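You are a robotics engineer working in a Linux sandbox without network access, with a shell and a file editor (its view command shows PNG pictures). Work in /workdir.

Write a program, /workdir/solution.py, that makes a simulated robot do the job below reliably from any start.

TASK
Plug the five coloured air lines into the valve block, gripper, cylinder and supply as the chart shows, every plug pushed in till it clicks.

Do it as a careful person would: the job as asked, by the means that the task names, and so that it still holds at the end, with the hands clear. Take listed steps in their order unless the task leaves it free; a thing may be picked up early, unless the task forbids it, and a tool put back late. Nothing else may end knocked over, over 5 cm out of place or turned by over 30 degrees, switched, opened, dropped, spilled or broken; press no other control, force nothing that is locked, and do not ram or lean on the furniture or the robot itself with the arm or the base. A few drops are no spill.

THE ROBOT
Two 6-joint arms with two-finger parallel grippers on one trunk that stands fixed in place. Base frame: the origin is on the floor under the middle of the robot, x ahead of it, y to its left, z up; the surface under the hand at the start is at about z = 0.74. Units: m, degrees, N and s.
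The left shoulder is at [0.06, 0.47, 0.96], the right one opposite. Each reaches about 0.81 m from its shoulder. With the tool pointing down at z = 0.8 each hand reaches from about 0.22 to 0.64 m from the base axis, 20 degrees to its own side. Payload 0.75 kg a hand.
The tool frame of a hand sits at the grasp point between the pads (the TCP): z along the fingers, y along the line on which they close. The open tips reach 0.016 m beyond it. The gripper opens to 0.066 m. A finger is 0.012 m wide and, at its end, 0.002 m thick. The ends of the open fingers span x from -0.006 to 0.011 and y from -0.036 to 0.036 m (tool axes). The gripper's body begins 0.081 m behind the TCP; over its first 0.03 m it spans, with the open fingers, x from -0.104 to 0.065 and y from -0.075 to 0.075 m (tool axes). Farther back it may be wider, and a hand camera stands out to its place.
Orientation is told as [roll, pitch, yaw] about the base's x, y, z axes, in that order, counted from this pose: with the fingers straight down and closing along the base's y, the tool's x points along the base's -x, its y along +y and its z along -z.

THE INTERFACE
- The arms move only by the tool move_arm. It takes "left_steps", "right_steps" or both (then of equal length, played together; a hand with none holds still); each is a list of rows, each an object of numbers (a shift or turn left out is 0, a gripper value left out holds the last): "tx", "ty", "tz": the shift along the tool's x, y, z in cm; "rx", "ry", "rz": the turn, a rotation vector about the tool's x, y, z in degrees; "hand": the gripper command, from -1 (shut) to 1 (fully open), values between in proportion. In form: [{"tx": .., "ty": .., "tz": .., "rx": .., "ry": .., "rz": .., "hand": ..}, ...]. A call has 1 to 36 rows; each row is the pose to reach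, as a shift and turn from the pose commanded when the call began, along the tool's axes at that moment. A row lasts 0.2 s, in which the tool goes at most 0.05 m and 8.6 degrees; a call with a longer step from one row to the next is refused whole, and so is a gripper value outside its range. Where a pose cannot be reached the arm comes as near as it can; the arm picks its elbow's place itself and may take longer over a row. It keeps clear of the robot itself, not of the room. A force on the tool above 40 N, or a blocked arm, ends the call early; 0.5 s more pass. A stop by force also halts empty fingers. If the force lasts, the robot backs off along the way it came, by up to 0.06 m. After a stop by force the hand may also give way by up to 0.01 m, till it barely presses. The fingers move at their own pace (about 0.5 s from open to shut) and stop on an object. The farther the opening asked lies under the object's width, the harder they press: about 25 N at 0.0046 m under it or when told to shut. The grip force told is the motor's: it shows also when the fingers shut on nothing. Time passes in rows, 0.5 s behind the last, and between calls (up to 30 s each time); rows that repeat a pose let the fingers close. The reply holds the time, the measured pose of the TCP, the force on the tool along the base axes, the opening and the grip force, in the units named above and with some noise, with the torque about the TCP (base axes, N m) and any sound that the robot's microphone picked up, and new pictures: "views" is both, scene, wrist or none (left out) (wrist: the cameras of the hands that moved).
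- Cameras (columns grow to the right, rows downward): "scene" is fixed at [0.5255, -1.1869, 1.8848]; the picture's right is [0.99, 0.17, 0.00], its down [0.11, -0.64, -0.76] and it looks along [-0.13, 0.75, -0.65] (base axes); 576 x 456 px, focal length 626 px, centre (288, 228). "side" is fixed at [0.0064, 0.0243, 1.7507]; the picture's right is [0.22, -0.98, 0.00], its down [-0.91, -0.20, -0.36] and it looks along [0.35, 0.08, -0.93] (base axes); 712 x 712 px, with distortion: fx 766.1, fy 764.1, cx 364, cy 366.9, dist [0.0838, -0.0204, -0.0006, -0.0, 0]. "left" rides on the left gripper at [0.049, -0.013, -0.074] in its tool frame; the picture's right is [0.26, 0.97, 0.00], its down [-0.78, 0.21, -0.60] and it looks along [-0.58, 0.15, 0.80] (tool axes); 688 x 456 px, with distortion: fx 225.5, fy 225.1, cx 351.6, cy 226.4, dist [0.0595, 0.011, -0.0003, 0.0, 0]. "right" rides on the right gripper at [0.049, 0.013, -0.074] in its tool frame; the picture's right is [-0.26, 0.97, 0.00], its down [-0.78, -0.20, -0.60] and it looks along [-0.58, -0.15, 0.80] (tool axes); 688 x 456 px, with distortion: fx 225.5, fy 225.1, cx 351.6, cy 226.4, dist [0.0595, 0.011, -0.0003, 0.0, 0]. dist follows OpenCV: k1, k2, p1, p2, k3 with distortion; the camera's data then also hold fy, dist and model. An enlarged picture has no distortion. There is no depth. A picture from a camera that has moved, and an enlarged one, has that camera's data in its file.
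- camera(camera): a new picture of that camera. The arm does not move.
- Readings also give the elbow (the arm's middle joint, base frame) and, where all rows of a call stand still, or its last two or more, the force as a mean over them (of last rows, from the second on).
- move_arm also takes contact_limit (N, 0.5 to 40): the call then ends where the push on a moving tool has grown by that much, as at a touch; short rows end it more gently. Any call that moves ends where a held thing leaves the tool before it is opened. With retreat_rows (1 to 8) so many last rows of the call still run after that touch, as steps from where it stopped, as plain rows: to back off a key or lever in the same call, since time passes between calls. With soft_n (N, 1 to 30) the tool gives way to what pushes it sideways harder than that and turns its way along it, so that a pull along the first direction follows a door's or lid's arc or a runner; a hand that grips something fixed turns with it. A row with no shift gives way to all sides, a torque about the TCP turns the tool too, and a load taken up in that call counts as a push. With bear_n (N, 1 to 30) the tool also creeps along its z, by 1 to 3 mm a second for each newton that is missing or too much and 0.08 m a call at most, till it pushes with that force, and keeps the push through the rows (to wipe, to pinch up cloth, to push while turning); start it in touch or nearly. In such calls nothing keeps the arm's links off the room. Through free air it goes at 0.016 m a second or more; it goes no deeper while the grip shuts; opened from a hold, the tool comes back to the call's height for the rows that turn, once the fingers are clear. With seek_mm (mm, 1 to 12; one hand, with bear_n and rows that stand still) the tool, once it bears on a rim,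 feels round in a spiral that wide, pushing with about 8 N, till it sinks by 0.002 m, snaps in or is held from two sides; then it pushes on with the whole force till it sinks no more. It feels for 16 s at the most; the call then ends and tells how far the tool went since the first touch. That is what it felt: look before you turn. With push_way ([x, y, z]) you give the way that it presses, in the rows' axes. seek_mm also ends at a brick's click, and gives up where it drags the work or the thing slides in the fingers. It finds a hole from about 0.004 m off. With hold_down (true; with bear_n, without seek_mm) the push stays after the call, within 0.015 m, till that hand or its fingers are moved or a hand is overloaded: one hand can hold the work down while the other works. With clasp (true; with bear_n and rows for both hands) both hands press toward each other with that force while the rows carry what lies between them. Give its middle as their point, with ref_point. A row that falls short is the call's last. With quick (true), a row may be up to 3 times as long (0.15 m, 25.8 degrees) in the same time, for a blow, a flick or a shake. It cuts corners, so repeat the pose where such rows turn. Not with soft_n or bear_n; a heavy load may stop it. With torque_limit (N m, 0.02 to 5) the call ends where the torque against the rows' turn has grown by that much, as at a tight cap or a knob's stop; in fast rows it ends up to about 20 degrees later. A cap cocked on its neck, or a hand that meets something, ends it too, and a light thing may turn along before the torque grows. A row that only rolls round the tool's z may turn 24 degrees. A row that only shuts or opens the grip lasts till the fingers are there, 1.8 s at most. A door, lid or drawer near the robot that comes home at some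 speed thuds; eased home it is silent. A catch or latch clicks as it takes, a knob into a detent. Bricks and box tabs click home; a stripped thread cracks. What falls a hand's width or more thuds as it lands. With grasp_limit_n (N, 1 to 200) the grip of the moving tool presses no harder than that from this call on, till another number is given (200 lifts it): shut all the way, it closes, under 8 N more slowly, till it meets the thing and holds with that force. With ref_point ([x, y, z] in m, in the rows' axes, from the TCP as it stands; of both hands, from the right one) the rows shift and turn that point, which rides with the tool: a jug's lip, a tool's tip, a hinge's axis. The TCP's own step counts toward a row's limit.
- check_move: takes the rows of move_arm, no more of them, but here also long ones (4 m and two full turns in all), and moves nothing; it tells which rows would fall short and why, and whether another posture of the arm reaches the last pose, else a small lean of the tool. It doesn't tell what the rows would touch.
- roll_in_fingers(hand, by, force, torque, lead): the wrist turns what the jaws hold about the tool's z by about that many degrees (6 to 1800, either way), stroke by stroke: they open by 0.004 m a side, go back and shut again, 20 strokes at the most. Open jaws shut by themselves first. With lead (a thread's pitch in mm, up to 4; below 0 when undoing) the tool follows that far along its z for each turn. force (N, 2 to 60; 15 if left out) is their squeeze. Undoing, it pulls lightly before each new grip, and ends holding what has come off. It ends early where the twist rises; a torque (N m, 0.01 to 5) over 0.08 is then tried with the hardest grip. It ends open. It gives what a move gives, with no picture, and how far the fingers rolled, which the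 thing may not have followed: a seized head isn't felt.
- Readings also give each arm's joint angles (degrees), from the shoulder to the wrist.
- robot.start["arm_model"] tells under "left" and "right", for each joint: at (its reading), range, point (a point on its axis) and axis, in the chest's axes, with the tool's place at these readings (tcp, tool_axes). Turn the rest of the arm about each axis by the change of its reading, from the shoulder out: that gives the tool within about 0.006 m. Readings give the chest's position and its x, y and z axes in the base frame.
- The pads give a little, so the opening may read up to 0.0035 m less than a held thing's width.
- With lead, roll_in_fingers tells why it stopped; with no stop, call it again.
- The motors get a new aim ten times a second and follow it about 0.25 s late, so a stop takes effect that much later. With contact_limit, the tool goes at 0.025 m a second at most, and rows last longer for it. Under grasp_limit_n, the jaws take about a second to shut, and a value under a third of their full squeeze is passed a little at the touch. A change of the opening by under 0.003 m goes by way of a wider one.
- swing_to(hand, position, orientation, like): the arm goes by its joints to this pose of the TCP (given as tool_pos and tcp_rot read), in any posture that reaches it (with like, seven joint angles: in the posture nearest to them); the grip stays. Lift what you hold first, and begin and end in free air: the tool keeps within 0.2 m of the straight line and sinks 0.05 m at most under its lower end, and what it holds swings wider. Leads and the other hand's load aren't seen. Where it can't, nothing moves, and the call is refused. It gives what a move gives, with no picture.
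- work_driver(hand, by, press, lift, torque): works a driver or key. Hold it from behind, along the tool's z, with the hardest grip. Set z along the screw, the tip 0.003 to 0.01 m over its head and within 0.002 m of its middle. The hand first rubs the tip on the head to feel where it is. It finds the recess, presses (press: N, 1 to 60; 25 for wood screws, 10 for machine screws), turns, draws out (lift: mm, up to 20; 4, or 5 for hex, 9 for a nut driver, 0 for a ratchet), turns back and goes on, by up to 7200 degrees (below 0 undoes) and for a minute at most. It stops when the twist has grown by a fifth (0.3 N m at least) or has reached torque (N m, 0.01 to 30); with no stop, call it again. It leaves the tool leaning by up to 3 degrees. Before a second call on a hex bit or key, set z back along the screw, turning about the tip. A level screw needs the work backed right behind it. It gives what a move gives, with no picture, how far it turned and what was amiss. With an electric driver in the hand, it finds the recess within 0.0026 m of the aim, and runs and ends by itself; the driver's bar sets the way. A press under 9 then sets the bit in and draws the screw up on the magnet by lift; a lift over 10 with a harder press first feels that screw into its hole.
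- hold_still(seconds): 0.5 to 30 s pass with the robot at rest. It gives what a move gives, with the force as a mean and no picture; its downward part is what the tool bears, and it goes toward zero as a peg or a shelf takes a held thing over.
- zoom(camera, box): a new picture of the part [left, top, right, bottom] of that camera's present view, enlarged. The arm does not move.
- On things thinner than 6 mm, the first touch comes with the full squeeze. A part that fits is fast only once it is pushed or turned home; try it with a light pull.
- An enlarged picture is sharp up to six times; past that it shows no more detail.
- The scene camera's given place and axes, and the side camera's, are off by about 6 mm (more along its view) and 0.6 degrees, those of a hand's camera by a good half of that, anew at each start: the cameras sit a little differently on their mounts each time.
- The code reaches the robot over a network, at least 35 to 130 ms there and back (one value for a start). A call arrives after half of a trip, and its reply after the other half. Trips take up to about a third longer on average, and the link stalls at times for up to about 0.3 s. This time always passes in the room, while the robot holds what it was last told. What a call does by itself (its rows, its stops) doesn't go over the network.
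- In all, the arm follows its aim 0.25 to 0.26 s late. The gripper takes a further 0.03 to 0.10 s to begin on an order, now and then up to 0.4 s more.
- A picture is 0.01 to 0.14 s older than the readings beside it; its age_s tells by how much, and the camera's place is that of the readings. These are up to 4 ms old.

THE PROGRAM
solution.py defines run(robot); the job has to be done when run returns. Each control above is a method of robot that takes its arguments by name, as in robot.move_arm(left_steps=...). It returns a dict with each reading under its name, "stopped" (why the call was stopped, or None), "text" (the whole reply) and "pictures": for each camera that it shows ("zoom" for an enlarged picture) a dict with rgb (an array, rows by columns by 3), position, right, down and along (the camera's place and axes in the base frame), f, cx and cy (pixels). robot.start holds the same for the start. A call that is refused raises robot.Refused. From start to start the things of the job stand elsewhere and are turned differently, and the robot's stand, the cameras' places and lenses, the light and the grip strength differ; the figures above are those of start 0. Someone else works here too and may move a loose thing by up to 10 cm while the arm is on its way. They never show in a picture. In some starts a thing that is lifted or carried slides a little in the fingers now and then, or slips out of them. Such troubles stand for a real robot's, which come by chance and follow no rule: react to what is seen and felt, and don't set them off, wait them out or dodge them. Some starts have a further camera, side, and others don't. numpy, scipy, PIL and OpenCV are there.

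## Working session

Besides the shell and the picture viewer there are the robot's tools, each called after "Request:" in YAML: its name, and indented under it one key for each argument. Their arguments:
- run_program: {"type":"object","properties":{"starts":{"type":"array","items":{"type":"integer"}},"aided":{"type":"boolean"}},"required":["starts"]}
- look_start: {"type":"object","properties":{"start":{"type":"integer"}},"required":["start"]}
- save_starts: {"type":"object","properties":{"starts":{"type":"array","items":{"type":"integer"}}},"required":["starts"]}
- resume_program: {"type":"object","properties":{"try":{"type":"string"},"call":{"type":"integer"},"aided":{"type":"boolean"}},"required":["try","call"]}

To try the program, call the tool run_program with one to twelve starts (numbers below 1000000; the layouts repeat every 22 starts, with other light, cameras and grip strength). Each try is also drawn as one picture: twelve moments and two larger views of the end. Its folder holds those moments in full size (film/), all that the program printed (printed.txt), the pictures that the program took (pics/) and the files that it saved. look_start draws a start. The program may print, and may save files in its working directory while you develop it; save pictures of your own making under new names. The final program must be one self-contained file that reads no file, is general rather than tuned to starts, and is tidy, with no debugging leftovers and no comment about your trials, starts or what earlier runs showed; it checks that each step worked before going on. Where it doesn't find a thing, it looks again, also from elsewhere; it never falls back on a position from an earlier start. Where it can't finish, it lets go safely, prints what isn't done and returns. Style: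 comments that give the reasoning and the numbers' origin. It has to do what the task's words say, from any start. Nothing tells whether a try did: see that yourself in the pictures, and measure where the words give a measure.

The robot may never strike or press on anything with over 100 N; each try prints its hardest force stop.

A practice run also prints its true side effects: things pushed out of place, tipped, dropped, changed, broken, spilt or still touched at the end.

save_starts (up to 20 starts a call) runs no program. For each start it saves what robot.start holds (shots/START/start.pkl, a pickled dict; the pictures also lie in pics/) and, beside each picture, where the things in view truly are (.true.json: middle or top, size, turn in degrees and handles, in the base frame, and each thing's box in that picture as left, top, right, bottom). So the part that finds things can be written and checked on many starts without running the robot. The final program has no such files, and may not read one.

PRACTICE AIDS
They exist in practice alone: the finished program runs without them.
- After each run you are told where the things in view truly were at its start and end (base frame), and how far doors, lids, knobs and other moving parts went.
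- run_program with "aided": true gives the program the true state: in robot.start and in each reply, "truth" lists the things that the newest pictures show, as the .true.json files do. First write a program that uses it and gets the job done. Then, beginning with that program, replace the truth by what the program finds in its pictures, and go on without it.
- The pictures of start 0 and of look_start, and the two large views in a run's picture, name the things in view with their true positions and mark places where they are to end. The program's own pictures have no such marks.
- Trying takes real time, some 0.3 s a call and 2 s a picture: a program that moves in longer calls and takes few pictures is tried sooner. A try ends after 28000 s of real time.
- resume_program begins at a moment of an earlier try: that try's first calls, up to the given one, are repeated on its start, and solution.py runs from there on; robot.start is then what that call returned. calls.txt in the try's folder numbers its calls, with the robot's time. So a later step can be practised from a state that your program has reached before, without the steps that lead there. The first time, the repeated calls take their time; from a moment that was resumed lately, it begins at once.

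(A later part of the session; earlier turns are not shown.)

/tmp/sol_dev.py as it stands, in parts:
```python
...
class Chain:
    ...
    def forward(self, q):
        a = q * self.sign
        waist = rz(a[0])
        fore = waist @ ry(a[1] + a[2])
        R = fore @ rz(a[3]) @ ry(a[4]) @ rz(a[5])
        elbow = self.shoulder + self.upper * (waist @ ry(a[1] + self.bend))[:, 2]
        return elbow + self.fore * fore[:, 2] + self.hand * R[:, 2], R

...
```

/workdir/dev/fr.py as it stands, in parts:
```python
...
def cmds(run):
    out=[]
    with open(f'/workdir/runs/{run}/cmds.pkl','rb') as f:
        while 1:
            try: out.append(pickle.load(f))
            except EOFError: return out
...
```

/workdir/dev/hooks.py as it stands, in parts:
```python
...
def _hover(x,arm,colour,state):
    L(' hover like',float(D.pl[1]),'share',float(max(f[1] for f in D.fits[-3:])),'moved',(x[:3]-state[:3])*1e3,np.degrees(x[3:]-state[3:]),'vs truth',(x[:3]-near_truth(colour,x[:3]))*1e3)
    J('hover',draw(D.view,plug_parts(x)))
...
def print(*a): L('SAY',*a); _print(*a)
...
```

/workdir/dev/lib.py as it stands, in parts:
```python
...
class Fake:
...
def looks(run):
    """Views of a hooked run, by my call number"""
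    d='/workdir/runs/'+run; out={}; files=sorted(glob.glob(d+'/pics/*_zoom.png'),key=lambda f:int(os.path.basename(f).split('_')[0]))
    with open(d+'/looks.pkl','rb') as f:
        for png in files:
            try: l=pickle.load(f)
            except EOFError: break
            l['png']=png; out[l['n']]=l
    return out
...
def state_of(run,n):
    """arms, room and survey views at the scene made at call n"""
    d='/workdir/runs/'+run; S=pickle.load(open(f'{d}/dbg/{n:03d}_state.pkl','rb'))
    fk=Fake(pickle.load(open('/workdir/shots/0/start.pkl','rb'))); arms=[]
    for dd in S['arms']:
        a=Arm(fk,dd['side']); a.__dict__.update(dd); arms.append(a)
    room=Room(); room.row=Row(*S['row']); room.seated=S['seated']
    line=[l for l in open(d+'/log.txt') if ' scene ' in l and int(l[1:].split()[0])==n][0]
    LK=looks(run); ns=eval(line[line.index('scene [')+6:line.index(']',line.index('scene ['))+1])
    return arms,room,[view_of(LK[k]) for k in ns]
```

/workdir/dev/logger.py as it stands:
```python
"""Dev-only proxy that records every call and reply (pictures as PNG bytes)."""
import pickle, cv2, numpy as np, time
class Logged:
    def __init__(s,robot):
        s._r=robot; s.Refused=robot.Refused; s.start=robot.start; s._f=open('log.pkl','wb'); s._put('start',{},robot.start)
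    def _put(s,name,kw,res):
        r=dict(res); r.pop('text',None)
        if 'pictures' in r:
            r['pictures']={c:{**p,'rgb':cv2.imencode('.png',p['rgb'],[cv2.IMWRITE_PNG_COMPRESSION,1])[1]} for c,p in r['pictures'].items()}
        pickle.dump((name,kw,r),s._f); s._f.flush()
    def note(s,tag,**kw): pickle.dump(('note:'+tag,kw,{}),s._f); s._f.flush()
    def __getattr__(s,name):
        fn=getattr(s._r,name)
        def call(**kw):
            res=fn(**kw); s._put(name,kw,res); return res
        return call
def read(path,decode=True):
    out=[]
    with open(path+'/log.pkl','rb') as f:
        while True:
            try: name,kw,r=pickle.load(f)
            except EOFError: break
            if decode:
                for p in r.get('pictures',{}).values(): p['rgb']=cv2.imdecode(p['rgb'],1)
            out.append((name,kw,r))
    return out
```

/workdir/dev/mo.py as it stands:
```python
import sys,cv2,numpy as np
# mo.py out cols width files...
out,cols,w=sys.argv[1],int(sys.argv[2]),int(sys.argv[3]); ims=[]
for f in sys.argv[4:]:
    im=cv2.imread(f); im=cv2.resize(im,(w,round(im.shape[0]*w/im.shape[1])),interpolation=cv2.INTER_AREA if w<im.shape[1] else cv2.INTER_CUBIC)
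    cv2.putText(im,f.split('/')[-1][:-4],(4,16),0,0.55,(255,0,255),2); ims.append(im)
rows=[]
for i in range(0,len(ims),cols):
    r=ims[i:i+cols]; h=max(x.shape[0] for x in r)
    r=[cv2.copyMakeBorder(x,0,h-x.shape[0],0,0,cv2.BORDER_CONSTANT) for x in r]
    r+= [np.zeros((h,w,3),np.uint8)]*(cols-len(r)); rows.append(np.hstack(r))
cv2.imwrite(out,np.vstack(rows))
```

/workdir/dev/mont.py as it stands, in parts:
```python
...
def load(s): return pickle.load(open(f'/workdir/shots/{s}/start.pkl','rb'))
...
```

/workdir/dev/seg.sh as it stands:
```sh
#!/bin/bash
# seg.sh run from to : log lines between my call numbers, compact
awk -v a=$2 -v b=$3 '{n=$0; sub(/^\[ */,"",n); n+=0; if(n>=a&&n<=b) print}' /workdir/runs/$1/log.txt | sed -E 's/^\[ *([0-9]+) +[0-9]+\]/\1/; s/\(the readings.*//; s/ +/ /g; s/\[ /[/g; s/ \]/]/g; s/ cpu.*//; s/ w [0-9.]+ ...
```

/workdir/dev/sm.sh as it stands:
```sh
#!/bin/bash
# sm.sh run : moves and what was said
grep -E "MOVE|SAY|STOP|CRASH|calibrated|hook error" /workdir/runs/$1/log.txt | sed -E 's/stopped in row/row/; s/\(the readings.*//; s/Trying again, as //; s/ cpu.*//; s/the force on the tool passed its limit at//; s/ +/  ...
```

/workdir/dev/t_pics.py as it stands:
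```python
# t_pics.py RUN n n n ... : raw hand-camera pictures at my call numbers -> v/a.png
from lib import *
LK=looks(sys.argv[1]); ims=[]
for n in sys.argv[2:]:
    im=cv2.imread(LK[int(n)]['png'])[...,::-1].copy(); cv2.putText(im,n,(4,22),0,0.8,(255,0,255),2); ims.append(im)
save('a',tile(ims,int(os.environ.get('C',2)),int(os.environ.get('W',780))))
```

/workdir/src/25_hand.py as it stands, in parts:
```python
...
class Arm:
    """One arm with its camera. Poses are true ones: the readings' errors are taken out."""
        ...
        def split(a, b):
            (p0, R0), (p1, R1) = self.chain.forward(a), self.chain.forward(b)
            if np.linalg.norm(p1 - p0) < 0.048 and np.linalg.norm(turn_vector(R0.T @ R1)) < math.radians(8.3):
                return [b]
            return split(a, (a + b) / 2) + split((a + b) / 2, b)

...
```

```bash
cd /workdir/dev; cat > t_wind.py <<'E'
from lib import *
import re
fk=Fake(pickle.load(open('/workdir/shots/0/start.pkl','rb'))); A={h:Arm(fk,h) for h in('left','right')}
tot=0
for d in sorted(glob.glob('/workdir/runs/02[3-9]_start*')+glob.glob('/workdir/runs/03*_start*')):
    run=os.path.basename(d)
    if not os.path.exists(d+'/looks.pkl'): continue
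    LK=looks(run); last=None
    for l in open(d+'/log.txt'):
        if not l.startswith('['): continue
        n=int(l[1:].split()[0])
        if ' MOVE ' in l: mv=l; last=None
        if ' hover like' in l: last=n
        if ' port ' in l and ' fit ' in l and last and n in LK:
            a,b=LK[last]['joints'],LK[n]['joints']; ch=A[LK[n]['side']].chain
            h=np.unwrap([math.atan2(*ch.forward(a+t*(b-a))[1][1::-1,1]) for t in np.linspace(0,1,12)]); tot+=1
            dq,tu=np.degrees(b[5]-a[5]),np.degrees(h[-1]-h[0])
            if abs(dq)>150 or abs(tu)>135: print(run,n,round(dq),round(tu),re.sub(' +',' ',mv[12:].split(' cpu')[0]))
            last=None
print(tot)
E
python3 t_wind.py
```

```text
023_start39 171 157 130 MOVE blue plug left [-109.7 -388.1] -131 t/l [20. 28.] w/a [22. -3.] -> A
023_start39 417 157 130 MOVE yellow plug left [-226.2 -349.7] -130 t/l [28. 0.] w/a [22. -3.] -> P
023_start40 425 169 98 MOVE yellow plug left [ -77.4 -301. ] -100 t/l [28. 10.] w/a [22. -3.] -> P
023_start40 593 166 74 MOVE yellow plug left [-157.7 -97.9] -75 t/l [28. 0.] w/a [22. -3.] -> P
023_start40 1179 191 175  MOVE blue plug left [-282.3 -185.2] -175 t/l [20. 0.] w/a [22. -3.] -> A
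023_start60 265 204 178 MOVE blue plug left [-184.9 -224.1] -178 t/l [20. 10.] w/a [22. -3.] -> A
023_start60 303 -110 -165 MOVE blue plug left [-164.1 122.6] 165 t/l [20. 10.] w/a [22. -3.] -> CLOSE
029_start51 465 164 -119 MOVE black plug right [-133.4 -146.5] 118 t/l [28. 0.] w/a [22. -7.] -> D
029_start51 548 288 -173 MOVE red plug right [-202.3 -471.9] 173 t/l [20. 0.] w/a [22. -3.] -> PULL
029_start51 582 198 -112 MOVE red plug right [-135.7 -229.1] 110 t/l [28. 10.] w/a [22. -3.] -> C
030_start47 351 244 -261 MOVE blue plug right [-232. -501.1] -100 t/l [20. 28.] w/a [22. -3.] -> A
030_start64 437 171 -141 MOVE black plug right [-230.5 -243.8] 140 t/l [20. 0.] w/a [22. -3.] -> D
030_start65 234 235 284 MOVE blue plug left [-154.8 -38.3] 77 t/l [ 20. -28.] w/a [22. -3.] -> CLOSE
030_start75 333 -123 -141 MOVE green plug left [-217.6 10.5] 141 t/l [20. 0.] w/a [22. -3.] -> OPEN
030_start82 197 194 172 MOVE blue plug left [-277.7 -171.5] -172 t/l [20. 0.] w/a [22. -3.] -> A
393
```

```bash
cd /workdir; dev/seg.sh 030_start47 410 475 | grep -v grip | head -90
```

```text
410 hover like 0.92 share 0.91 moved [0.1 0.9 -0.1] [-0.6 0.4 -0.8] vs truth [2.7 -1.2 -0.1]
411 settle [1. -0.6 -1.9] F [-7. -10.4 3.9]
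412 settle [-0.9 0.9 -0.2] F [-6.6 -10.7 4.2]
415 hold share 0.73 [-2.2 -0.1 -11.8] [0. 21.4 0.4] vs truth [3. -1.2 0.2]
418 hold share 0.76 [-2.3 -0.1 -11.7] [0.1 21.9 0.6] vs truth [2. 0.1 0.8]
418 port C fit 0.86 [1. 0.1 0.5]
421 settle [-0.6 0.7 0.6] F [13.7 10.2 -5.5]
421 push from [-4.6 0.7 0.6] [0.1 -0.1 0.2]
422 at [-0.2 0.1 -0.5] F [-11.9 -9.8 1.7]
423 at [2.9 0.2 -0.5] F [-17.6 -10.7 3.4]
424 at [4.4 0.4 -0.5] F [-22.9 -10.5 3.9]
425 at [5.4 0.5 -0.6] F [-27.2 -11.4 4.3]
426 at [5.9 0.4 -0.6] F [-30.7 -14. 5.1]
427 at [6. 0.4 -0.6] F [-28.7 -9.2 4.7]
428 at [6.1 0.6 -0.7] F [-24.4 -3.2 7.1]
429 at [6.2 0.6 -0.7] F [-25.4 -1.6 6.2]
430 at [5.5 0.4 -0.4] F [1.7 2. -3.8]
430 pushed False
433 hold share 0.76 [-2.2 -0.1 -11.8] [0. 21.7 0.9] vs truth [2.4 -0.1 0.7]
433 port C fit 0.87 [0.7 0.2 0.4]
435 settle [0.7 -0.4 0.3] F [-11.1 -10.1 2.8]
435 push from [-3.3 -0.4 0.3] [0. -0.1 -0.2]
436 at [1. -1.9 1.] F [-12.3 -10.9 2.3]
437 at [-3.8 -0.2 1.3] F [15.1 12. -6.1]
438 at [1.9 0.7 1.7] F [-12. -9.7 1.2]
439 at [2.8 0.6 0.9] F [-12.2 -6.6 3.1]
440 at [5.9 0.1 -0.5] F [-18.4 -8. 4.]
441 at [7.8 0.2 -0.7] F [-27.7 -12.6 4.2]
442 at [8.1 0.2 -0.6] F [-29.3 -12.5 3.5]
443 STOP stopped in row 1 (right hand): the force on the tool passed its limit at 40 N 
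443 at [8.1 0. -0.7] F [0. 1.2 4.]
444 at [7.8 -0.1 -0.4] F [-1.7 -1.2 -1.1]
444 pushed False
447 hold share 0.76 [-2.2 -0.2 -12.1] [0. 22.9 1.] vs truth [1.9 0.3 0.8]
447 port C fit 0.84 [1. -0.2 0.5]
448 settle [1.8 0.3 0.6] F [-10.4 -8.2 2.6]
448 push from [-2.2 0.4 0.6] [-0.1 -0.4 0.4]
449 at [0.2 0.8 0.5] F [-15.8 -11.8 4.3]
450 at [1.6 0.6 0.6] F [-18.3 -10.2 5.8]
451 at [3.8 1.1 0.6] F [-24.1 -12.5 5.7]
452 at [4.3 0.8 0.4] F [-32. -15.7 10.]
453 STOP stopped in row 1 (right hand): the force on the tool passed its limit at 40 N 
453 at [4.4 0.9 0.4] F [-0.9 0.1 2.7]
454 at [4. 0.9 0.5] F [4.1 3.9 1.8]
454 pushed False
457 hold share 0.75 [-2.1 -0.2 -12.2] [-0. 23. 0.8] vs truth [2. 0.2 0.7]
457 port C fit 0.86 [1. 0.1 0.5]
458 settle [-0.9 1.1 -0.6] F [-12.5 -10.6 2.1]
458 push from [-4.9 1.1 -0.6] [-0.1 0.2 0.4]
459 at [1.7 -0.2 1.3] F [-12.3 -9.6 2.8]
460 at [5.1 -0.4 -1.] F [-14.7 -8.6 2.8]
461 at [7.1 -0.2 -1.3] F [-18.5 -9.4 2.1]
462 at [8.1 -0.4 -1.4] F [-20. -9. 1.5]
463 at [9.5 -0.1 -1.6] F [-28. -12.1 1.4]
464 at [9.8 0. -1.6] F [-23.7 -6. 1.8]
465 at [9.9 0.1 -1.7] F [-23.6 -4. 4.4]
466 at [10. 0.1 -1.7] F [-28.3 -7.5 3.4]
467 at [9.5 -0.1 -1.7] F [1. 1.2 0.]
467 pushed False
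473 SAY Trying again, as the red plug did not click into C.
```

```bash
cd /workdir/dev; grep -E " scene " ../runs/030_start47/log.txt | sed -n 11,16p; python3 t_pics.py 030_start47 351 418 457 479 2>&1 | tail -1
```

```text
[313   447] scene [306, 308, 311, 313] yel:SS425 gre:SS225 blu:SL430 red:LL430 bla:LH440
[335   478] scene [328, 330, 333, 335] yel:SS425 gre:SS225 blu:SL430 red:LL430 bla:LH440
[373   539] scene [366, 368, 371, 373] yel:SS425 gre:SS225 blu:SS175 red:LL430 bla:LL410
[406   582] scene [399, 401, 404, 406] yel:SS425 gre:SS230 blu:SS175 red:SL430 bla:LL410
[483   672] scene [476, 478, 481, 483] yel:SS425 gre:SS225 blu:SS180 red:SL430 bla:LL405
[564   764] scene [557, 559, 562, 564] yel:SS425 gre:SS235 blu:SS180 red:SL430 bla:LL405
KeyError: 479
```

```bash
cd /workdir/dev; python3 t_pics.py 030_start47 351 418 399 404 2>&1 | tail -1
```

```text
(no output)
```

View /workdir/v/a.png

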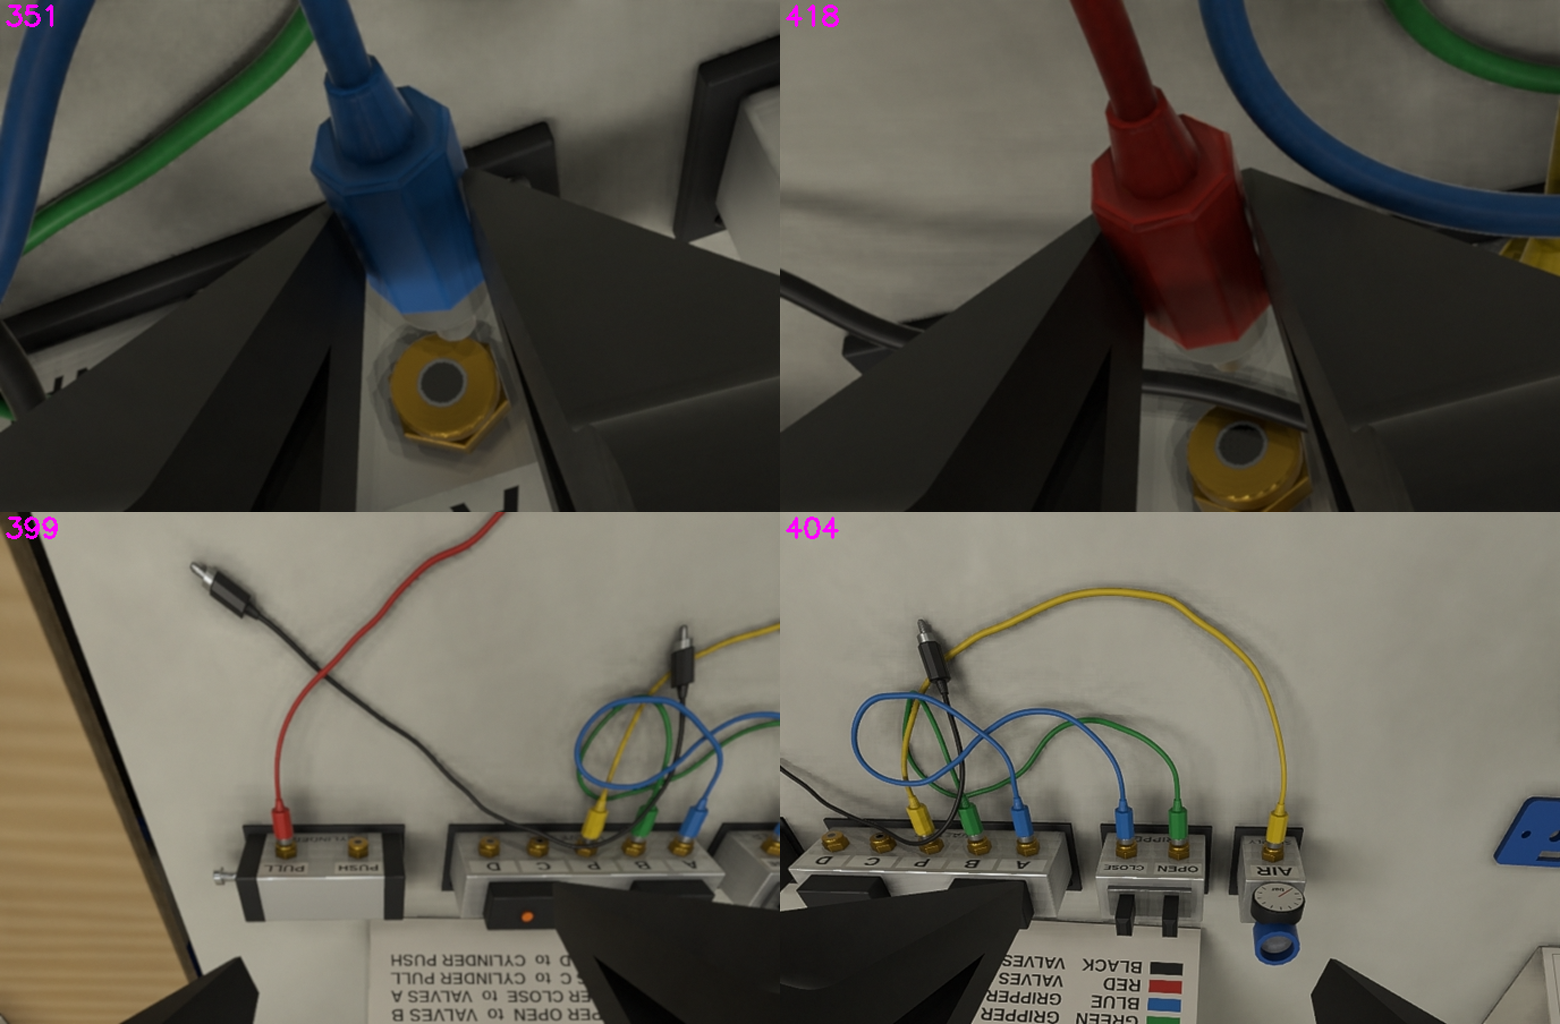

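```bash
cd /workdir/dev; ./sm.sh 030_start47 14; ls ../runs/030_start47/dbg | grep scene | tr '\n' ' '; python3 mo.py ../v/a.png 2 800 $(ls ../runs/030_start47/dbg/*scene.jpg | sed -n '1p;4,8p;11,12p')
```

```text
[ 35 59] calibrated [556.1 190.9 -3.6] rms 0.22 [8, 8]
[ 44 74] MOVE black plug left [-58.7 -81. ] 93 t/l [ 12. -10.] w/a [22. -3.] -> [-165. -80.]
[ 68 110] MOVE yellow plug right [ -56.3 -372.9] -57 t/l [20. 0.] w/a [22. -3.] -> P
[ 98 150] MOVE yellow plug left [-145.8 85.5] 96 t/l [20. 0.] w/a [22. -3.] -> AIR
[128 191] MOVE green plug right [ -62.5 -572.2] -90 t/l [20. 10.] w/a [22. -3.] -> B
[161 235] MOVE green plug left [-183.3 -49.8] 105 t/l [20. 10.] w/a [22. 1.] -> OPEN
[190 276] MOVE black hose right [-130.1 -349. ] 81 t/l [5. 0.] w/a [14. 0.] -> [-195. -500.]
[217 313] MOVE blue plug left [-214.5 -31.1] 90 t/l [20. 0.] w/a [22. -3.] -> CLOSE
[245 351] MOVE black hose right [-121.3 -313.7] 71 t/l [5. 0.] w/a [14. 0.] -> [-225. -335.]
[271 386] MOVE black hose right [-169.7 -651.6] -73 t/l [5. 0.] w/a [14. 0.] -> [-210. -545.]
[279 400] STOP row 1 (right hand): 40 N 
[280 402] SAY the fingers did not close on the black hose alone.
[292 417] MOVE black hose right [-178. -629.2] -66 t/l [5. 0.] w/a [14. 0.] -> [-225. -530.]
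[300 431] STOP row 1 (right hand): 40 N 
044_scene.jpg 068_scene.jpg 098_scene.jpg 128_scene.jpg 161_scene.jpg 190_scene.jpg 217_scene.jpg 245_scene.jpg 271_scene.jpg 292_scene.jpg 313_scene.jpg 335_scene.jpg 373_scene.jpg 406_scene.jpg 483_scene.jpg 564_scene.jpg 639_scene.jpg 715_scene.jpg 790_scene.jpg 823_scene.jpg 853_scene.jpg 880_scene.jpg 906_scene.jpg 934_scene.jpg 963_scene.jpg 
```

View /workdir/v/a.png

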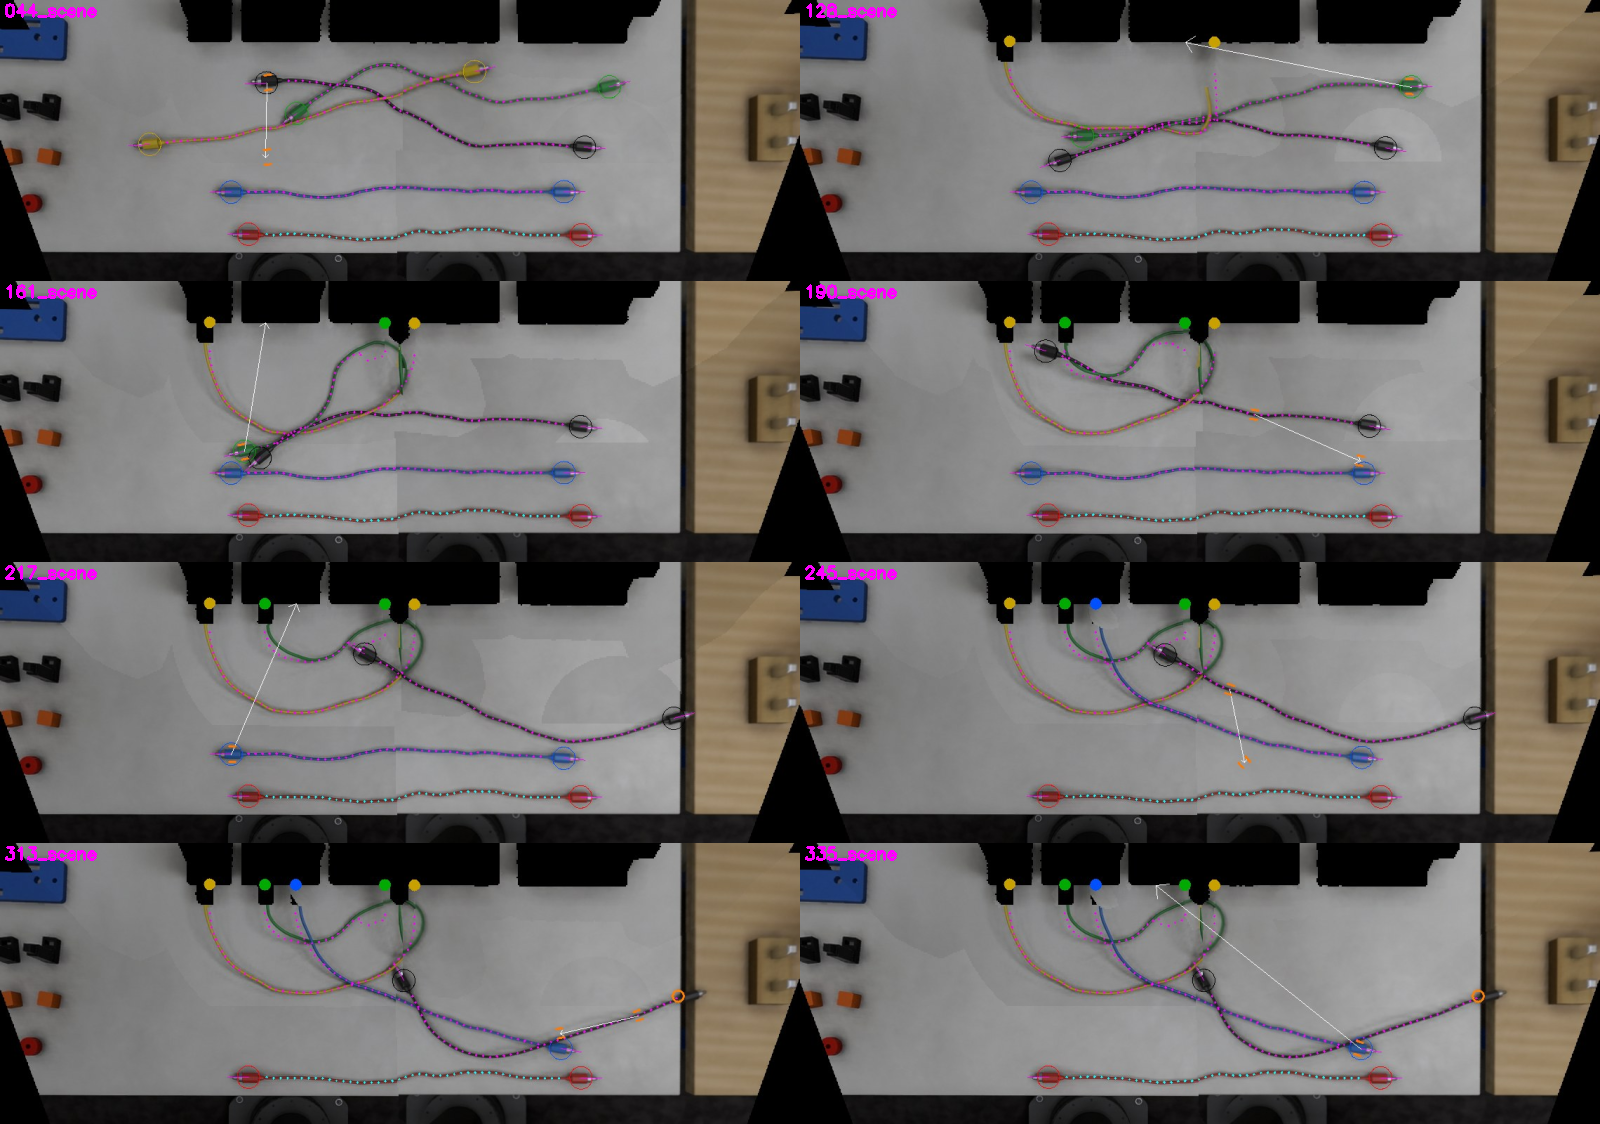

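```bash
cd /workdir; dev/seg.sh 030_start47 271 324 | grep -v scene; dev/seg.sh 030_start75 158 193 | grep -v scene;  dev/seg.sh 030_start65 371 382; dev/seg.sh 030_start47 906 923
```

```text
271 MOVE black hose right [-169.7 -651.6] -73 t/l [5. 0.] w/a [14. 0.] -> [-210. -545.]
273 grip 24.00 -> 23.90 tip z 294.63 F [1.7 0. -0.7]
275 hose moved [-0.2 -0.1 0.] 0.00
276 settle [-0.2 0.1 -0.2] F [2.4 0.4 4.1]
277 settle [1. 0.2 1.1] F [-9.2 0.4 8.6]
279 STOP stopped in row 1 (right hand): the force on the tool passed its limit at 40 N 
279 grip 0.00 -> 4.20 tip z 1.97 F [-4.1 -0.3 1.5]
280 grip 14.00 -> 13.70 tip z 1.87 F [2.6 0.1 1.2]
280 SAY Trying again, as the fingers did not close on the black hose alone.
282 grip 20.00 -> 20.20 tip z 1.98 F [2.4 1.3 0.8]
292 MOVE black hose right [-178. -629.2] -66 t/l [5. 0.] w/a [14. 0.] -> [-225. -530.]
294 grip 24.00 -> 23.70 tip z 293.00 F [2.6 1.2 -0.5]
296 hose moved [0.2 0.1 0.] 0.00
297 settle [-1.1 -0.8 0.5] F [1.8 1.4 5.2]
298 settle [1.6 -1.5 0.9] F [-11.3 -2.2 7.9]
300 STOP stopped in row 1 (right hand): the force on the tool passed its limit at 40 N 
300 grip 0.00 -> 3.90 tip z 1.85 F [-2. 0. 2.9]
301 grip 14.00 -> 13.70 tip z 1.95 F [2.4 1. 0.9]
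301 SAY Trying again, as the fingers did not close on the black hose alone.
303 grip 20.00 -> 19.80 tip z 2.15 F [1.4 0.1 1.1]
313 MOVE black hose right [-184.4 -611.] -69 t/l [5. 0.] w/a [14. 0.] -> [-210. -500.]
315 grip 24.00 -> 24.30 tip z 294.91 F [2.4 1.1 1.4]
317 hose moved [-0.2 -0.1 0.] 0.00
318 settle [0.2 0.6 -0.5] F [1.8 1.4 4.3]
320 settle [1.9 -0.1 0.9] F [-6.4 -0.5 3.2]
322 STOP stopped in row 1 (right hand): the force on the tool passed its limit at 40 N 
322 grip 0.00 -> 3.80 tip z 1.81 F [-1.3 -0.1 1.7]
323 grip 14.00 -> 13.50 tip z 1.91 F [-1. -0.1 2.]
323 SAY Trying again, as the fingers did not close on the black hose alone.
158 MOVE blue hose left [-116.4 86.3] -94 t/l [5. 0.] w/a [14. 0.] -> [-105. -5.]
160 grip 24.00 -> 24.00 tip z 293.97 F [1.7 -1.8 0.8]
162 hose moved [-2.5 0.2 0.] 0.00
163 settle [0.2 -1.1 -0.6] F [1.4 1.4 3.7]
165 settle [-0.5 -1.9 1.5] F [-0.5 -0.4 0.6]
167 STOP stopped in row 1 (left hand): the force on the tool passed its limit at 40 N 
167 grip 0.00 -> 3.70 tip z 2.20 F [-4.8 -0.7 2.3]
168 grip 14.00 -> 13.70 tip z 2.01 F [2.1 0.6 1.3]
168 SAY Trying again, as the fingers did not close on the blue hose alone.
170 grip 20.00 -> 19.80 tip z 2.11 F [3.5 -0.1 -0.7]
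180 MOVE green hose left [-138. -411.6] -75 t/l [5. 0.] w/a [14. 0.] -> [-105. -320.]
182 grip 24.00 -> 23.20 tip z 293.53 F [2.5 -0.5 -0.5]
184 hose moved [0.2 0.1 0.] 0.00
186 settle [1.8 0.3 -1.] F [3.2 -5.1 -6.4]
189 settle [4.2 -0.5 4.5] F [-6.2 8.8 0.5]
191 grip 0.00 -> 0.10 tip z 5.48 F [-9.9 13.7 7.2]
192 grip 14.00 -> 14.10 tip z 5.76 F [-8.7 14.3 6.5]
192 SAY Trying again, as the fingers did not close on the green hose alone.
371 scene [364, 366, 369, 371] yel:SS430 gre:SS350 blu:S?80 red:SS430 bla:S?470
371 MOVE black hose right [-167.2 -166.2] 90 t/l [20. -22.] w/a [14. 0.] -> [-195. -260.]
373 grip 24.00 -> 23.70 tip z 292.18 F [5.2 1.3 3.]
375 hose moved [-1.8 -0. 0.] 8.00
377 settle [0.1 0.9 -2.7] F [8.5 19.4 -7.3]
378 settle [-0.4 0.2 0.7] F [-8.9 -20.2 5.9]
380 grip 0.00 -> 0.10 tip z 3.70 F [-1.3 -0.4 8.2]
381 grip 14.00 -> 13.20 tip z 4.87 F [-0.5 -3.7 6.5]
381 SAY Trying again, as the fingers did not close on the black hose alone.
906 scene [899, 901, 904, 906] yel:SS425 gre:SS225 blu:SS180 red:SS430 bla:S?475
906 MOVE black hose right [-41.5 -411.5] 41 t/l [5. 0.] w/a [14. 0.] -> [-120. -455.]
908 grip 24.00 -> 24.00 tip z 294.61 F [2.3 1.1 -0.4]
910 hose moved [1.3 -1.5 -0.] -7.00
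914 settle [-0.2 1.3 -0.2] F [-12.2 -7.2 3.9]
919 settle [-0. 1.2 1.4] F [-8. -4.2 0.1]
921 grip 0.00 -> 12.80 tip z 2.53 F [-13.7 -7.7 7.4]
922 grip 14.00 -> 14.60 tip z 2.53 F [0. 0.5 0.2]
922 SAY Trying again, as the fingers did not close on the black hose alone.
```

```bash
cd /workdir/dev; cat t_cmd.py; python3 t_cmd.py 030_start47 272 281; python3 t_cmd.py 030_start75 159 169
```

```text
from lib import *
run,a,b=sys.argv[1],int(sys.argv[2]),int(sys.argv[3])
n=max(int(os.path.basename(f)[:3]) for f in glob.glob(f'/workdir/runs/{run}/dbg/*_state.pkl') if int(os.path.basename(f)[:3])<=a)
S=pickle.load(open(f'/workdir/runs/{run}/dbg/{n:03d}_state.pkl','rb')); fk=Fake(pickle.load(open('/workdir/shots/0/start.pkl','rb'))); A={}
for dd in S['arms']:
    x=Arm(fk,dd['side']); x.__dict__.update(dd); A[x.side]=x
row=Row(*S['row'])
with open(f'/workdir/runs/{run}/cmds.pkl','rb') as f:
    while True:
        try: c=pickle.load(f)
        except EOFError: break
        if a<=c['n']<=b:
            arm=A[c['side']]; tip=lambda j:(lambda p,R:row.local(p+R@TIP)*1e3)(*arm.pose(j))
            d,u=arm.lag(c['j']); lead=c['aim']-c['j']
            print(c['n'],'tip',np.round(tip(c['j']),1),'aim',np.round(tip(c['aim']),1),'lead/band',np.round((lead-(d+u)/2)/((u-d)/2),1),'F',np.round(c['F']),'w',round(c['width']*1e3,1))
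272 tip [-309.8  258.   294. ] aim [-312.2  259.2  294.3] lead/band [ 4.6 -1.2  0.5 -4.   0.6  5.8] F [ 7. -2.  5.] w 65.7
273 tip [-308.2 -641.3  294.8] aim [-308.7 -642.9  294.6] lead/band [-0.5 -0.3  0.2 -1.5  0.  -0.2] F [ 2.  0. -1.] w 23.9
274 tip [-169.4 -644.9   47.2] aim [-167.  -649.    45.1] lead/band [-2.8  1.2 -0.5 -4.2 -1.3  2.5] F [-9. -1.  2.] w 23.9
276 tip [-170.4 -650.4   16.8] aim [-174.7 -653.    13.1] lead/band [-0.4  1.   0.8 -4.6 -0.3  4.9] F [2. 0. 4.] w 14.1
277 tip [-168.9 -651.8    2.2] aim [-166.2 -652.3   -0.1] lead/band [-0.8  1.  -0.2 -1.4 -3.1  3.5] F [-9.  0.  9.] w 13.9
278 tip [-167.8 -652.1    1.8] aim [-172.1 -652.8   -4.7] lead/band [-0.2  1.7  1.2 -2.  -3.3  7.7] F [-4.  0. 22.] w 12.9
279 tip [-167.4 -651.8    2.1] aim [-167.4 -651.8    2.1] lead/band [0.  0.3 0.  0.  0.  0. ] F [-4. -0.  2.] w 4.2
280 tip [-167.2 -651.6    2. ] aim [-167.4 -651.8    2.1] lead/band [-0.1  0.3 -0.1 -0.   0.5 -0.1] F [3. 0. 1.] w 13.7
281 tip [-167.2 -651.6    2. ] aim [-166.6 -651.6    2.9] lead/band [0. 0. 0. 0. 0. 0.] F [3. 0. 1.] w 13.7
159 tip [-259.2 -839.7  294.4] aim [-258.7 -841.4  294.3] lead/band [ 3.6 -0.3  0.2 -4.4 -0.8  4.2] F [7. 1. 4.] w 65.6
160 tip [-262.9   62.1  294.2] aim [-263.2   61.7  294.2] lead/band [ 3.7 -0.2  0.1 -1.7 -0.   3.8] F [ 2. -2.  1.] w 24.0
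161 tip [-114.1   87.3   45.7] aim [-112.5   90.5   45.1] lead/band [-0.4  0.5 -0.2 -4.8 -1.4  4.1] F [-8. -1.  3.] w 24.0
163 tip [-118.7   86.3   16.6] aim [-123.5   87.3   13.1] lead/band [-0.3  0.7  1.3 -1.9 -1.5  0.4] F [1. 1. 4.] w 13.9
164 tip [-119.7   85.3    2.1] aim [-124.4   85.6   -2.9] lead/band [-0.1  1.2  1.4 -0.3 -2.8  0.7] F [-3.  1. 13.] w 13.6
165 tip [-119.5   84.     2.8] aim [-119.    85.4    3.2] lead/band [-0.8  0.   0.3 -1.2 -1.  -0.1] F [-0. -0.  1.] w 13.7
166 tip [-117.4   83.9    2.1] aim [-124.2   83.6   -4.2] lead/band [ 2.4  1.4  1.5 -4.4 -2.2  6.9] F [ 1.  2. 17.] w 14.6
167 tip [-118.9   83.7    2.5] aim [-118.9   83.7    2.5] lead/band [0.  0.3 0.  0.  0.  0. ] F [-5. -1.  2.] w 3.7
168 tip [-118.2   83.8    2.3] aim [-118.9   83.7    2.5] lead/band [ 0.2  0.2 -0.  -0.6  0.8  0.8] F [2. 1. 1.] w 13.7
169 tip [-118.2   83.8    2.3] aim [-117.5   83.9    3.3] lead/band [0. 0. 0. 0. 0. 0.] F [ 1. -1. -1.] w 13.7
```

```bash
cd /workdir/dev; cat > t_hg.py <<'E'
from lib import *
import re
for d in sorted(sum((glob.glob(f'/workdir/runs/{r}_start*') for r in sys.argv[1:]),[])):
    run=os.path.basename(d); C={}
    if not os.path.exists(d+'/cmds.pkl'): continue
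    with open(d+'/cmds.pkl','rb') as f:
        while True:
            try: c=pickle.load(f)
            except EOFError: break
            C[c['n']]=c
    mv=None
    for l in open(d+'/log.txt'):
        if not l.startswith('['): continue
        n=int(l[1:].split()[0])
        if ' MOVE ' in l: mv=l if ' hose ' in l else None
        if mv and 'settle' in l: se=l
        if mv and 'grip 0.00' in l:
            g=re.sub(r'\s+',' ',mv[12:].split(' w/a')[0]).replace(' MOVE ','').replace('hose ','').replace('[ ','[')
            print(run[:3]+run[9:],n,g[:60],'| set',re.sub(r'\s+',' ',se.split('settle')[1]).strip(),'| Fz',round(C[n-1]['F'][2]),round(C[n]['F'][2]),'w',round(C[n]['width']*1e3,1),'z',l.split('tip z ')[1].split()[0],'STOP' if C[n]['stop'] else ''); mv=None
E
python3 t_hg.py 029 030 | cut -c1-170
```

```text
02948 314 MOVE black right [-145. -291.7] 72 t/l [5. 0.] | set [0.7 1.3 1.1] F [ -9.4 -12.2 6.8] | Fz 8 6 w 3.1 z 1.81 
02951 174 MOVE blue left [-160.5 -275.2] -119 t/l [20. 12.] | set [ 4.9 -0. 4.3] F [ 2.1 -4. 1.2] | Fz 8 8 w 2.3 z 5.69 
02951 203 MOVE blue left [-114.3 15.5] -160 t/l [5. 0.] | set [ 0.3 -0.8 1.3] F [-0.3 -0.2 -0.8] | Fz 15 14 w 2.5 z 2.62 
02951 231 MOVE blue left [-221.7 -220.3] -50 t/l [5. 0.] | set [ 2.6 -2.6 3.3] F [-5.1 8.7 0.2] | Fz 7 8 w 2.2 z 4.20 
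02951 258 MOVE blue left [-247.1 19.4] -100 t/l [5. -12.] | set [1.5 0.9 3.5] F [ 0.4 -0.2 -0.9] | Fz 14 14 w 2.8 z 4.93 
02951 284 MOVE blue left [-190.1 1.5] 167 t/l [5. 0.] | set [-0.5 0.3 2.1] F [ 0.1 -0.2 2.6] | Fz 15 14 w 2.1 z 3.16 
02951 344 MOVE red left [-277.5 -115.4] 170 t/l [5. 0.] | set [ 1.3 -0.7 3.1] F [-2.4 4.2 1.4] | Fz 11 13 w 1.8 z 4.20 
02951 493 MOVE red right [-281.4 -196.9] -180 t/l [5. 0.] | set [ 0.6 -1.9 0.4] F [-1.6 -1.7 0.9] | Fz 14 14 w 1.9 z 1.13 
02951 519 MOVE red right [-270. -415.2] 153 t/l [5. 0.] | set [ 0.5 -0.9 0.9] F [ 0.2 -0.5 1. ] | Fz 17 16 w 2.3 z 1.57 
02952 340 MOVE black right [-166.8 -276.8] 79 t/l [5. -12.] | set [1.8 0.2 0.6] F [ 6.4 10.6 -5.7] | Fz 9 5 w 2.8 z 1.37 
02954 116 MOVE black left [-45.5 -178.4] -87 t/l [5. 12.] | set [1.6 0.3 1.2] F [-10.8 7.9 8.6] | Fz 13 8 w 3.2 z 1.91 
02955 226 MOVE yellow left [-106.7 -124.2] -75 t/l [20. 22.] | set [ 0.9 -3.1 4. ] F [-1.6 1.1 1. ] | Fz 14 8 w 1.8 z 5.85 
02956 52 MOVE green left [-21.8 -155.5] 85 t/l [5. -22.] | set [-1.2 -1.6 4.4] F [-2.5 2.9 2. ] | Fz 14 11 w 2.7 z 4.21 
02956 108 MOVE yellow left [-110.5 -214.1] -87 t/l [5. 0.] | set [ 1.2 -1.2 1.1] F [-7.7 8.2 5.1] | Fz 10 9 w 2.9 z 2.25 
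02956 156 MOVE yellow left [-65.4 -165.6] -108 t/l [5. 0.] | set [1.5 0.2 2.3] F [-0.7 0.6 0.6] | Fz 9 9 w 2.8 z 2.15 
02956 295 MOVE green right [-192.9 -235.6] 138 t/l [5. -22.] | set [1.1 2.6 5. ] F [ 2.2 5. -0.6] | Fz 8 6 w 2.7 z 4.96 
02956 323 MOVE green right [-45.6 -453. ] 37 t/l [5. 0.] | set [ 0.1 -0.2 -0.2] F [2.5 1.8 8.8] | Fz 13 12 w 2.9 z 0.97 
02956 556 MOVE black right [-56.4 -485. ] -16 t/l [5. 0.] | set [0.5 0.4 0.5] F [-12. -8.3 4.3] | Fz 9 9 w 0.8 z 0.91 
02956 578 MOVE black right [-84. -474.3] -27 t/l [5. 0.] | set [0.8 0.4 0.4] F [-11. -8.2 3.9] | Fz 9 10 w 2.4 z 1.31 
02956 606 MOVE black right [-161.3 -463.1] -61 t/l [5. 0.] | set [ 0.5 -0.8 1.5] F [-5.3 -6.4 -1.5] | Fz 12 14 w 2.9 z 2.19 
02956 664 MOVE black left [-87.6 -153. ] 102 t/l [5. 0.] | set [-1.2 2.3 1.3] F [ 2. -2.1 1.5] | Fz 12 12 w 2.6 z 1.80 
02957 53 MOVE black right [-12.2 -519.2] -82 t/l [5. 22.] | set [-0.5 0.1 2.7] F [2.3 0.9 0.4] | Fz 10 6 w 2.0 z 2.62 
02957 79 MOVE yellow left [-12.5 -152.8] 83 t/l [5. -22.] | set [ 0.1 -0.9 4.2] F [-2. -0.8 3.8] | Fz 16 11 w 2.0 z 4.08 
02957 226 MOVE yellow right [-78.4 -370.8] 126 t/l [5. 0.] | set [1.6 1.9 0.7] F [16. 13.7 -5.3] | Fz 6 7 w 2.0 z 1.80 
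02957 448 MOVE black right [-196.4 -286. ] 84 t/l [5. 0.] | set [ 0.7 -1.3 1.2] F [ 8.3 12.3 -5. ] | Fz -2 -1 w 2.0 z 2.18 
02959 54 MOVE yellow left [-52.6 -289.7] -77 t/l [5. 12.] | set [-0.3 -0.4 2.2] F [-9.7 7.6 4.6] | Fz 8 6 w 2.0 z 2.51 
02959 80 MOVE green left [-21.6 -199.6] 65 t/l [5. -22.] | set [ 1.3 -0.9 3.2] F [-1.6 0.9 -0.4] | Fz 10 6 w 2.1 z 4.27 
02961 54 MOVE green left [-13.9 -43.3] 90 t/l [5. -22.] | set [ 2.2 -1. 1.7] F [ 9.8 -6. 5.9] | Fz 7 5 w 3.3 z 3.19 
02961 210 MOVE yellow left [-171.9 -219.9] 96 t/l [5. 0.] | set [1.3 0.8 0.1] F [ 2.2 -2.5 7. ] | Fz 10 11 w 2.4 z 1.02 
02961 324 MOVE black right [-95.2 -305.1] 94 t/l [20. 0.] | set [0.1 1.6 0.5] F [15.1 16.2 -6.1] | Fz 7 6 w 2.1 z 3.66 
02962 88 MOVE yellow left [-25.3 2.6] 56 t/l [20. -12.] | set [ 1.1 -0.2 0.4] F [ 7.7 -4.6 3.7] | Fz 9 8 w 2.5 z 2.76 
02962 418 MOVE black right [-114.7 -361.4] 98 t/l [5. 0.] | set [ 0.1 -3.9 1.2] F [-7.3 -5.9 1.9] | Fz 5 5 w 2.1 z 2.09 
02962 448 MOVE black right [-176.1 -304.1] 100 t/l [5. 0.] | set [0.1 0.5 1.4] F [ 7.3 11.1 -3.9] | Fz 8 9 w 2.6 z 2.18 
03046 265 MOVE black right [-153. -294.6] 110 t/l [5. -12.] | set [-0.4 -0.2 1.1] F [ -8.8 -16.7 7.1] | Fz 10 8 w 3.2 z 1.77 
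03046 356 MOVE red right [-188.6 -275.5] 97 t/l [5. -12.] | set [ 0.8 -1.3 0.5] F [ 9.7 20.2 -3.3] | Fz 14 12 w 2.9 z 1.29 
03046 381 MOVE red right [-102.5 -304.7] 49 t/l [20. 0.] | set [0.9 1.9 0.2] F [ -8.2 -13.9 4.6] | Fz 6 6 w 2.1 z 2.46 
03046 406 MOVE red right [-100.8 -303.6] 49 t/l [20. 0.] | set [ 1.7 0.1 -0.2] F [ -8.8 -13. 4.9] | Fz 9 12 w 2.2 z 2.60 
03047 200 MOVE black right [-130.1 -349. ] 81 t/l [5. 0.] | set [2.6 1.1 1.3] F [-6.7 -5.5 -0.7] | Fz 10 10 w 2.6 z 2.10 
03047 254 MOVE black right [-121.3 -313.7] 71 t/l [5. 0.] | set [-2.2 -0.9 1. ] F [-2.3 -2.5 -1.7] | Fz 12 10 w 2.0 z 2.02 
03047 279 MOVE black right [-169.7 -651.6] -73 t/l [5. 0.] | set [1. 0.2 1.1] F [-9.2 0.4 8.6] | Fz 22 2 w 4.2 z 1.97 STOP
03047 300 MOVE black right [-178. -629.2] -66 t/l [5. 0.] | set [ 1.6 -1.5 0.9] F [-11.3 -2.2 7.9] | Fz 26 3 w 3.9 z 1.85 STOP
03047 322 MOVE black right [-184.4 -611. ] -69 t/l [5. 0.] | set [ 1.9 -0.1 0.9] F [-6.4 -0.5 3.2] | Fz 26 2 w 3.8 z 1.81 STOP
03047 863 MOVE black right [-68.8 -350.6] 41 t/l [20. 22.] | set [ 4.7 -1.3 3.1] F [ 1.9 1.1 -1.5] | Fz 9 4 w 1.3 z 4.43 
03047 889 MOVE black right [-25.4 -435.5] 59 t/l [5. -12.] | set [ 3.4 -0.5 4.3] F [-10.7 -6.3 0.2] | Fz 12 8 w 2.2 z 3.07 
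03047 921 MOVE black right [-41.5 -411.5] 41 t/l [5. 0.] | set [-0. 1.2 1.4] F [-8. -4.2 0.1] | Fz 9 7 w 12.8 z 2.53 
03049 348 MOVE black right [-142. -274.6] 100 t/l [20. 0.] | set [-1.3 0.9 -0.6] F [ -7.9 -12.5 4.4] | Fz 9 9 w 2.4 z 1.73 
03050 336 MOVE black right [-201.5 -272.8] 96 t/l [5. 0.] | set [-0.4 -0.5 -0.7] F [12.5 19.9 -6.1] | Fz 9 9 w 2.4 z 0.44 
03064 319 MOVE black right [-123.3 -494. ] -90 t/l [5. 0.] | set [-0. 0.5 0. ] F [-0.2 0.1 7.6] | Fz 11 15 w 1.9 z 1.03 
03065 54 MOVE yellow left [-25.1 -133.5] 82 t/l [20. -12.] | set [-1.7 -1.2 2.2] F [-1.4 1.5 0. ] | Fz 12 11 w 2.9 z 4.52 
03065 354 MOVE black right [-119.2 -363.8] 98 t/l [5. 0.] | set [ 0.2 -0.1 -0.1] F [ -8.1 -10.7 6. ] | Fz 14 13 w 2.7 z 0.63 
03065 380 MOVE black right [-167.2 -166.2] 90 t/l [20. -22.] | set [-0.4 0.2 0.7] F [ -8.9 -20.2 5.9] | Fz 10 8 w 0.1 z 3.70 
03066 351 MOVE black left [-100.1 -161.1] 70 t/l [5. 0.] | set [-0.7 0.4 0.9] F [-3.2 1.7 -1. ] | Fz 14 16 w 2.6 z 1.90 
03073 303 MOVE black right [-130.8 -300.9] 97 t/l [5. 0.] | set [1. 1.1 0.8] F [-6.5 -7.7 5.7] | Fz 9 10 w 2.8 z 1.52 
03073 391 MOVE red right [-171.7 -307.5] 103 t/l [5. 0.] | set [0.4 0.9 0.5] F [-3. -2.1 3.9] | Fz 13 11 w 2.4 z 1.42 
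03075 73 MOVE blue left [-72.3 -325.4] -79 t/l [5. 0.] | set [-0.1 -1.2 0.8] F [-8.7 10. 6.6] | Fz 11 11 w 2.5 z 1.67 
03075 167 MOVE blue left [-116.4 86.3] -94 t/l [5. 0.] | set [-0.5 -1.9 1.5] F [-0.5 -0.4 0.6] | Fz 17 2 w 3.7 z 2.20 STOP
03075 191 MOVE green left [-138. -411.6] -75 t/l [5. 0.] | set [ 4.2 -0.5 4.5] F [-6.2 8.8 0.5] | Fz 7 7 w 0.1 z 5.48 
03075 213 MOVE blue left [-116.1 69. ] -100 t/l [5. 0.] | set [-0.6 -2.3 1.1] F [-0.3 0.5 0. ] | Fz 17 20 w 2.3 z 1.59 
03075 303 MOVE green left [-143.2 -389.2] -69 t/l [5. 0.] | set [2.1 0.8 1.3] F [ 1.7 -2.8 0.9] | Fz 9 8 w 2.7 z 2.17 
03075 458 MOVE black right [-217.1 -360.6] -75 t/l [5. 0.] | set [ 0.4 -1.4 1.2] F [-3.1 -8.3 0. ] | Fz -1 0 w 2.5 z 1.65 
03075 515 MOVE black left [-179.4 -289.2] 73 t/l [5. 0.] | set [0.8 0.9 2.6] F [ 2.3 -2.7 0.4] | Fz 13 14 w 1.7 z 2.61 
03078 52 MOVE green left [-21.2 -157.5] 85 t/l [5. -22.] | set [0.9 0.5 4. ] F [-2.4 0.8 2.5] | Fz 13 11 w 2.5 z 3.78 
03078 356 MOVE black right [-60.5 -514. ] -81 t/l [5. 0.] | set [-0.3 0.3 -0.4] F [13.9 9.5 -5.3] | Fz 8 8 w 2.7 z 0.40 
03078 419 MOVE black right [-119.9 -280. ] 79 t/l [20. -12.] | set [-0.5 -0.3 2.6] F [-2.3 -3. 1.1] | Fz 6 3 w 2.2 z 4.95 
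03082 52 MOVE blue left [-181.3 -167.6] -116 t/l [5. 0.] | set [-1.4 -0. -0.1] F [ 1.8 -1.1 6.1] | Fz 12 12 w 2.1 z 0.69 
03082 79 MOVE blue left [-265.6 -183.2] -170 t/l [5. 0.] | set [-0.8 1.2 -0.6] F [ 1.4 -3.1 1.9] | Fz 15 16 w 1.7 z 0.04 
03082 105 MOVE black left [-19.9 -49.6] 98 t/l [5. -22.] | set [-0.5 -1.2 3.3] F [-2.4 0.5 3.7] | Fz 13 10 w 3.1 z 3.39 
03082 286 MOVE yellow left [-216.2 -284.5] 73 t/l [5. 0.] | set [-0.4 -0.2 -0.2] F [-1.1 0.2 7.7] | Fz 12 11 w 2.5 z 0.91 
03082 313 MOVE yellow left [-170.2 -204. ] 46 t/l [20. -22.] | set [ 0.2 -0.1 1.4] F [-1.3 1.4 2.4] | Fz 14 10 w 2.2 z 3.63 
03082 338 MOVE yellow left [-198.8 -260.4] 54 t/l [5. 0.] | set [ 0.4 0. -0.1] F [ 0.4 -1.7 6.7] | Fz 10 10 w 2.4 z 0.95 
03082 490 MOVE black left [-179.6 -201.6] 67 t/l [5. 0.] | set [-0. 0.8 0. ] F [-0.2 -1.3 6.4] | Fz 12 11 w 2.4 z 0.91 
```

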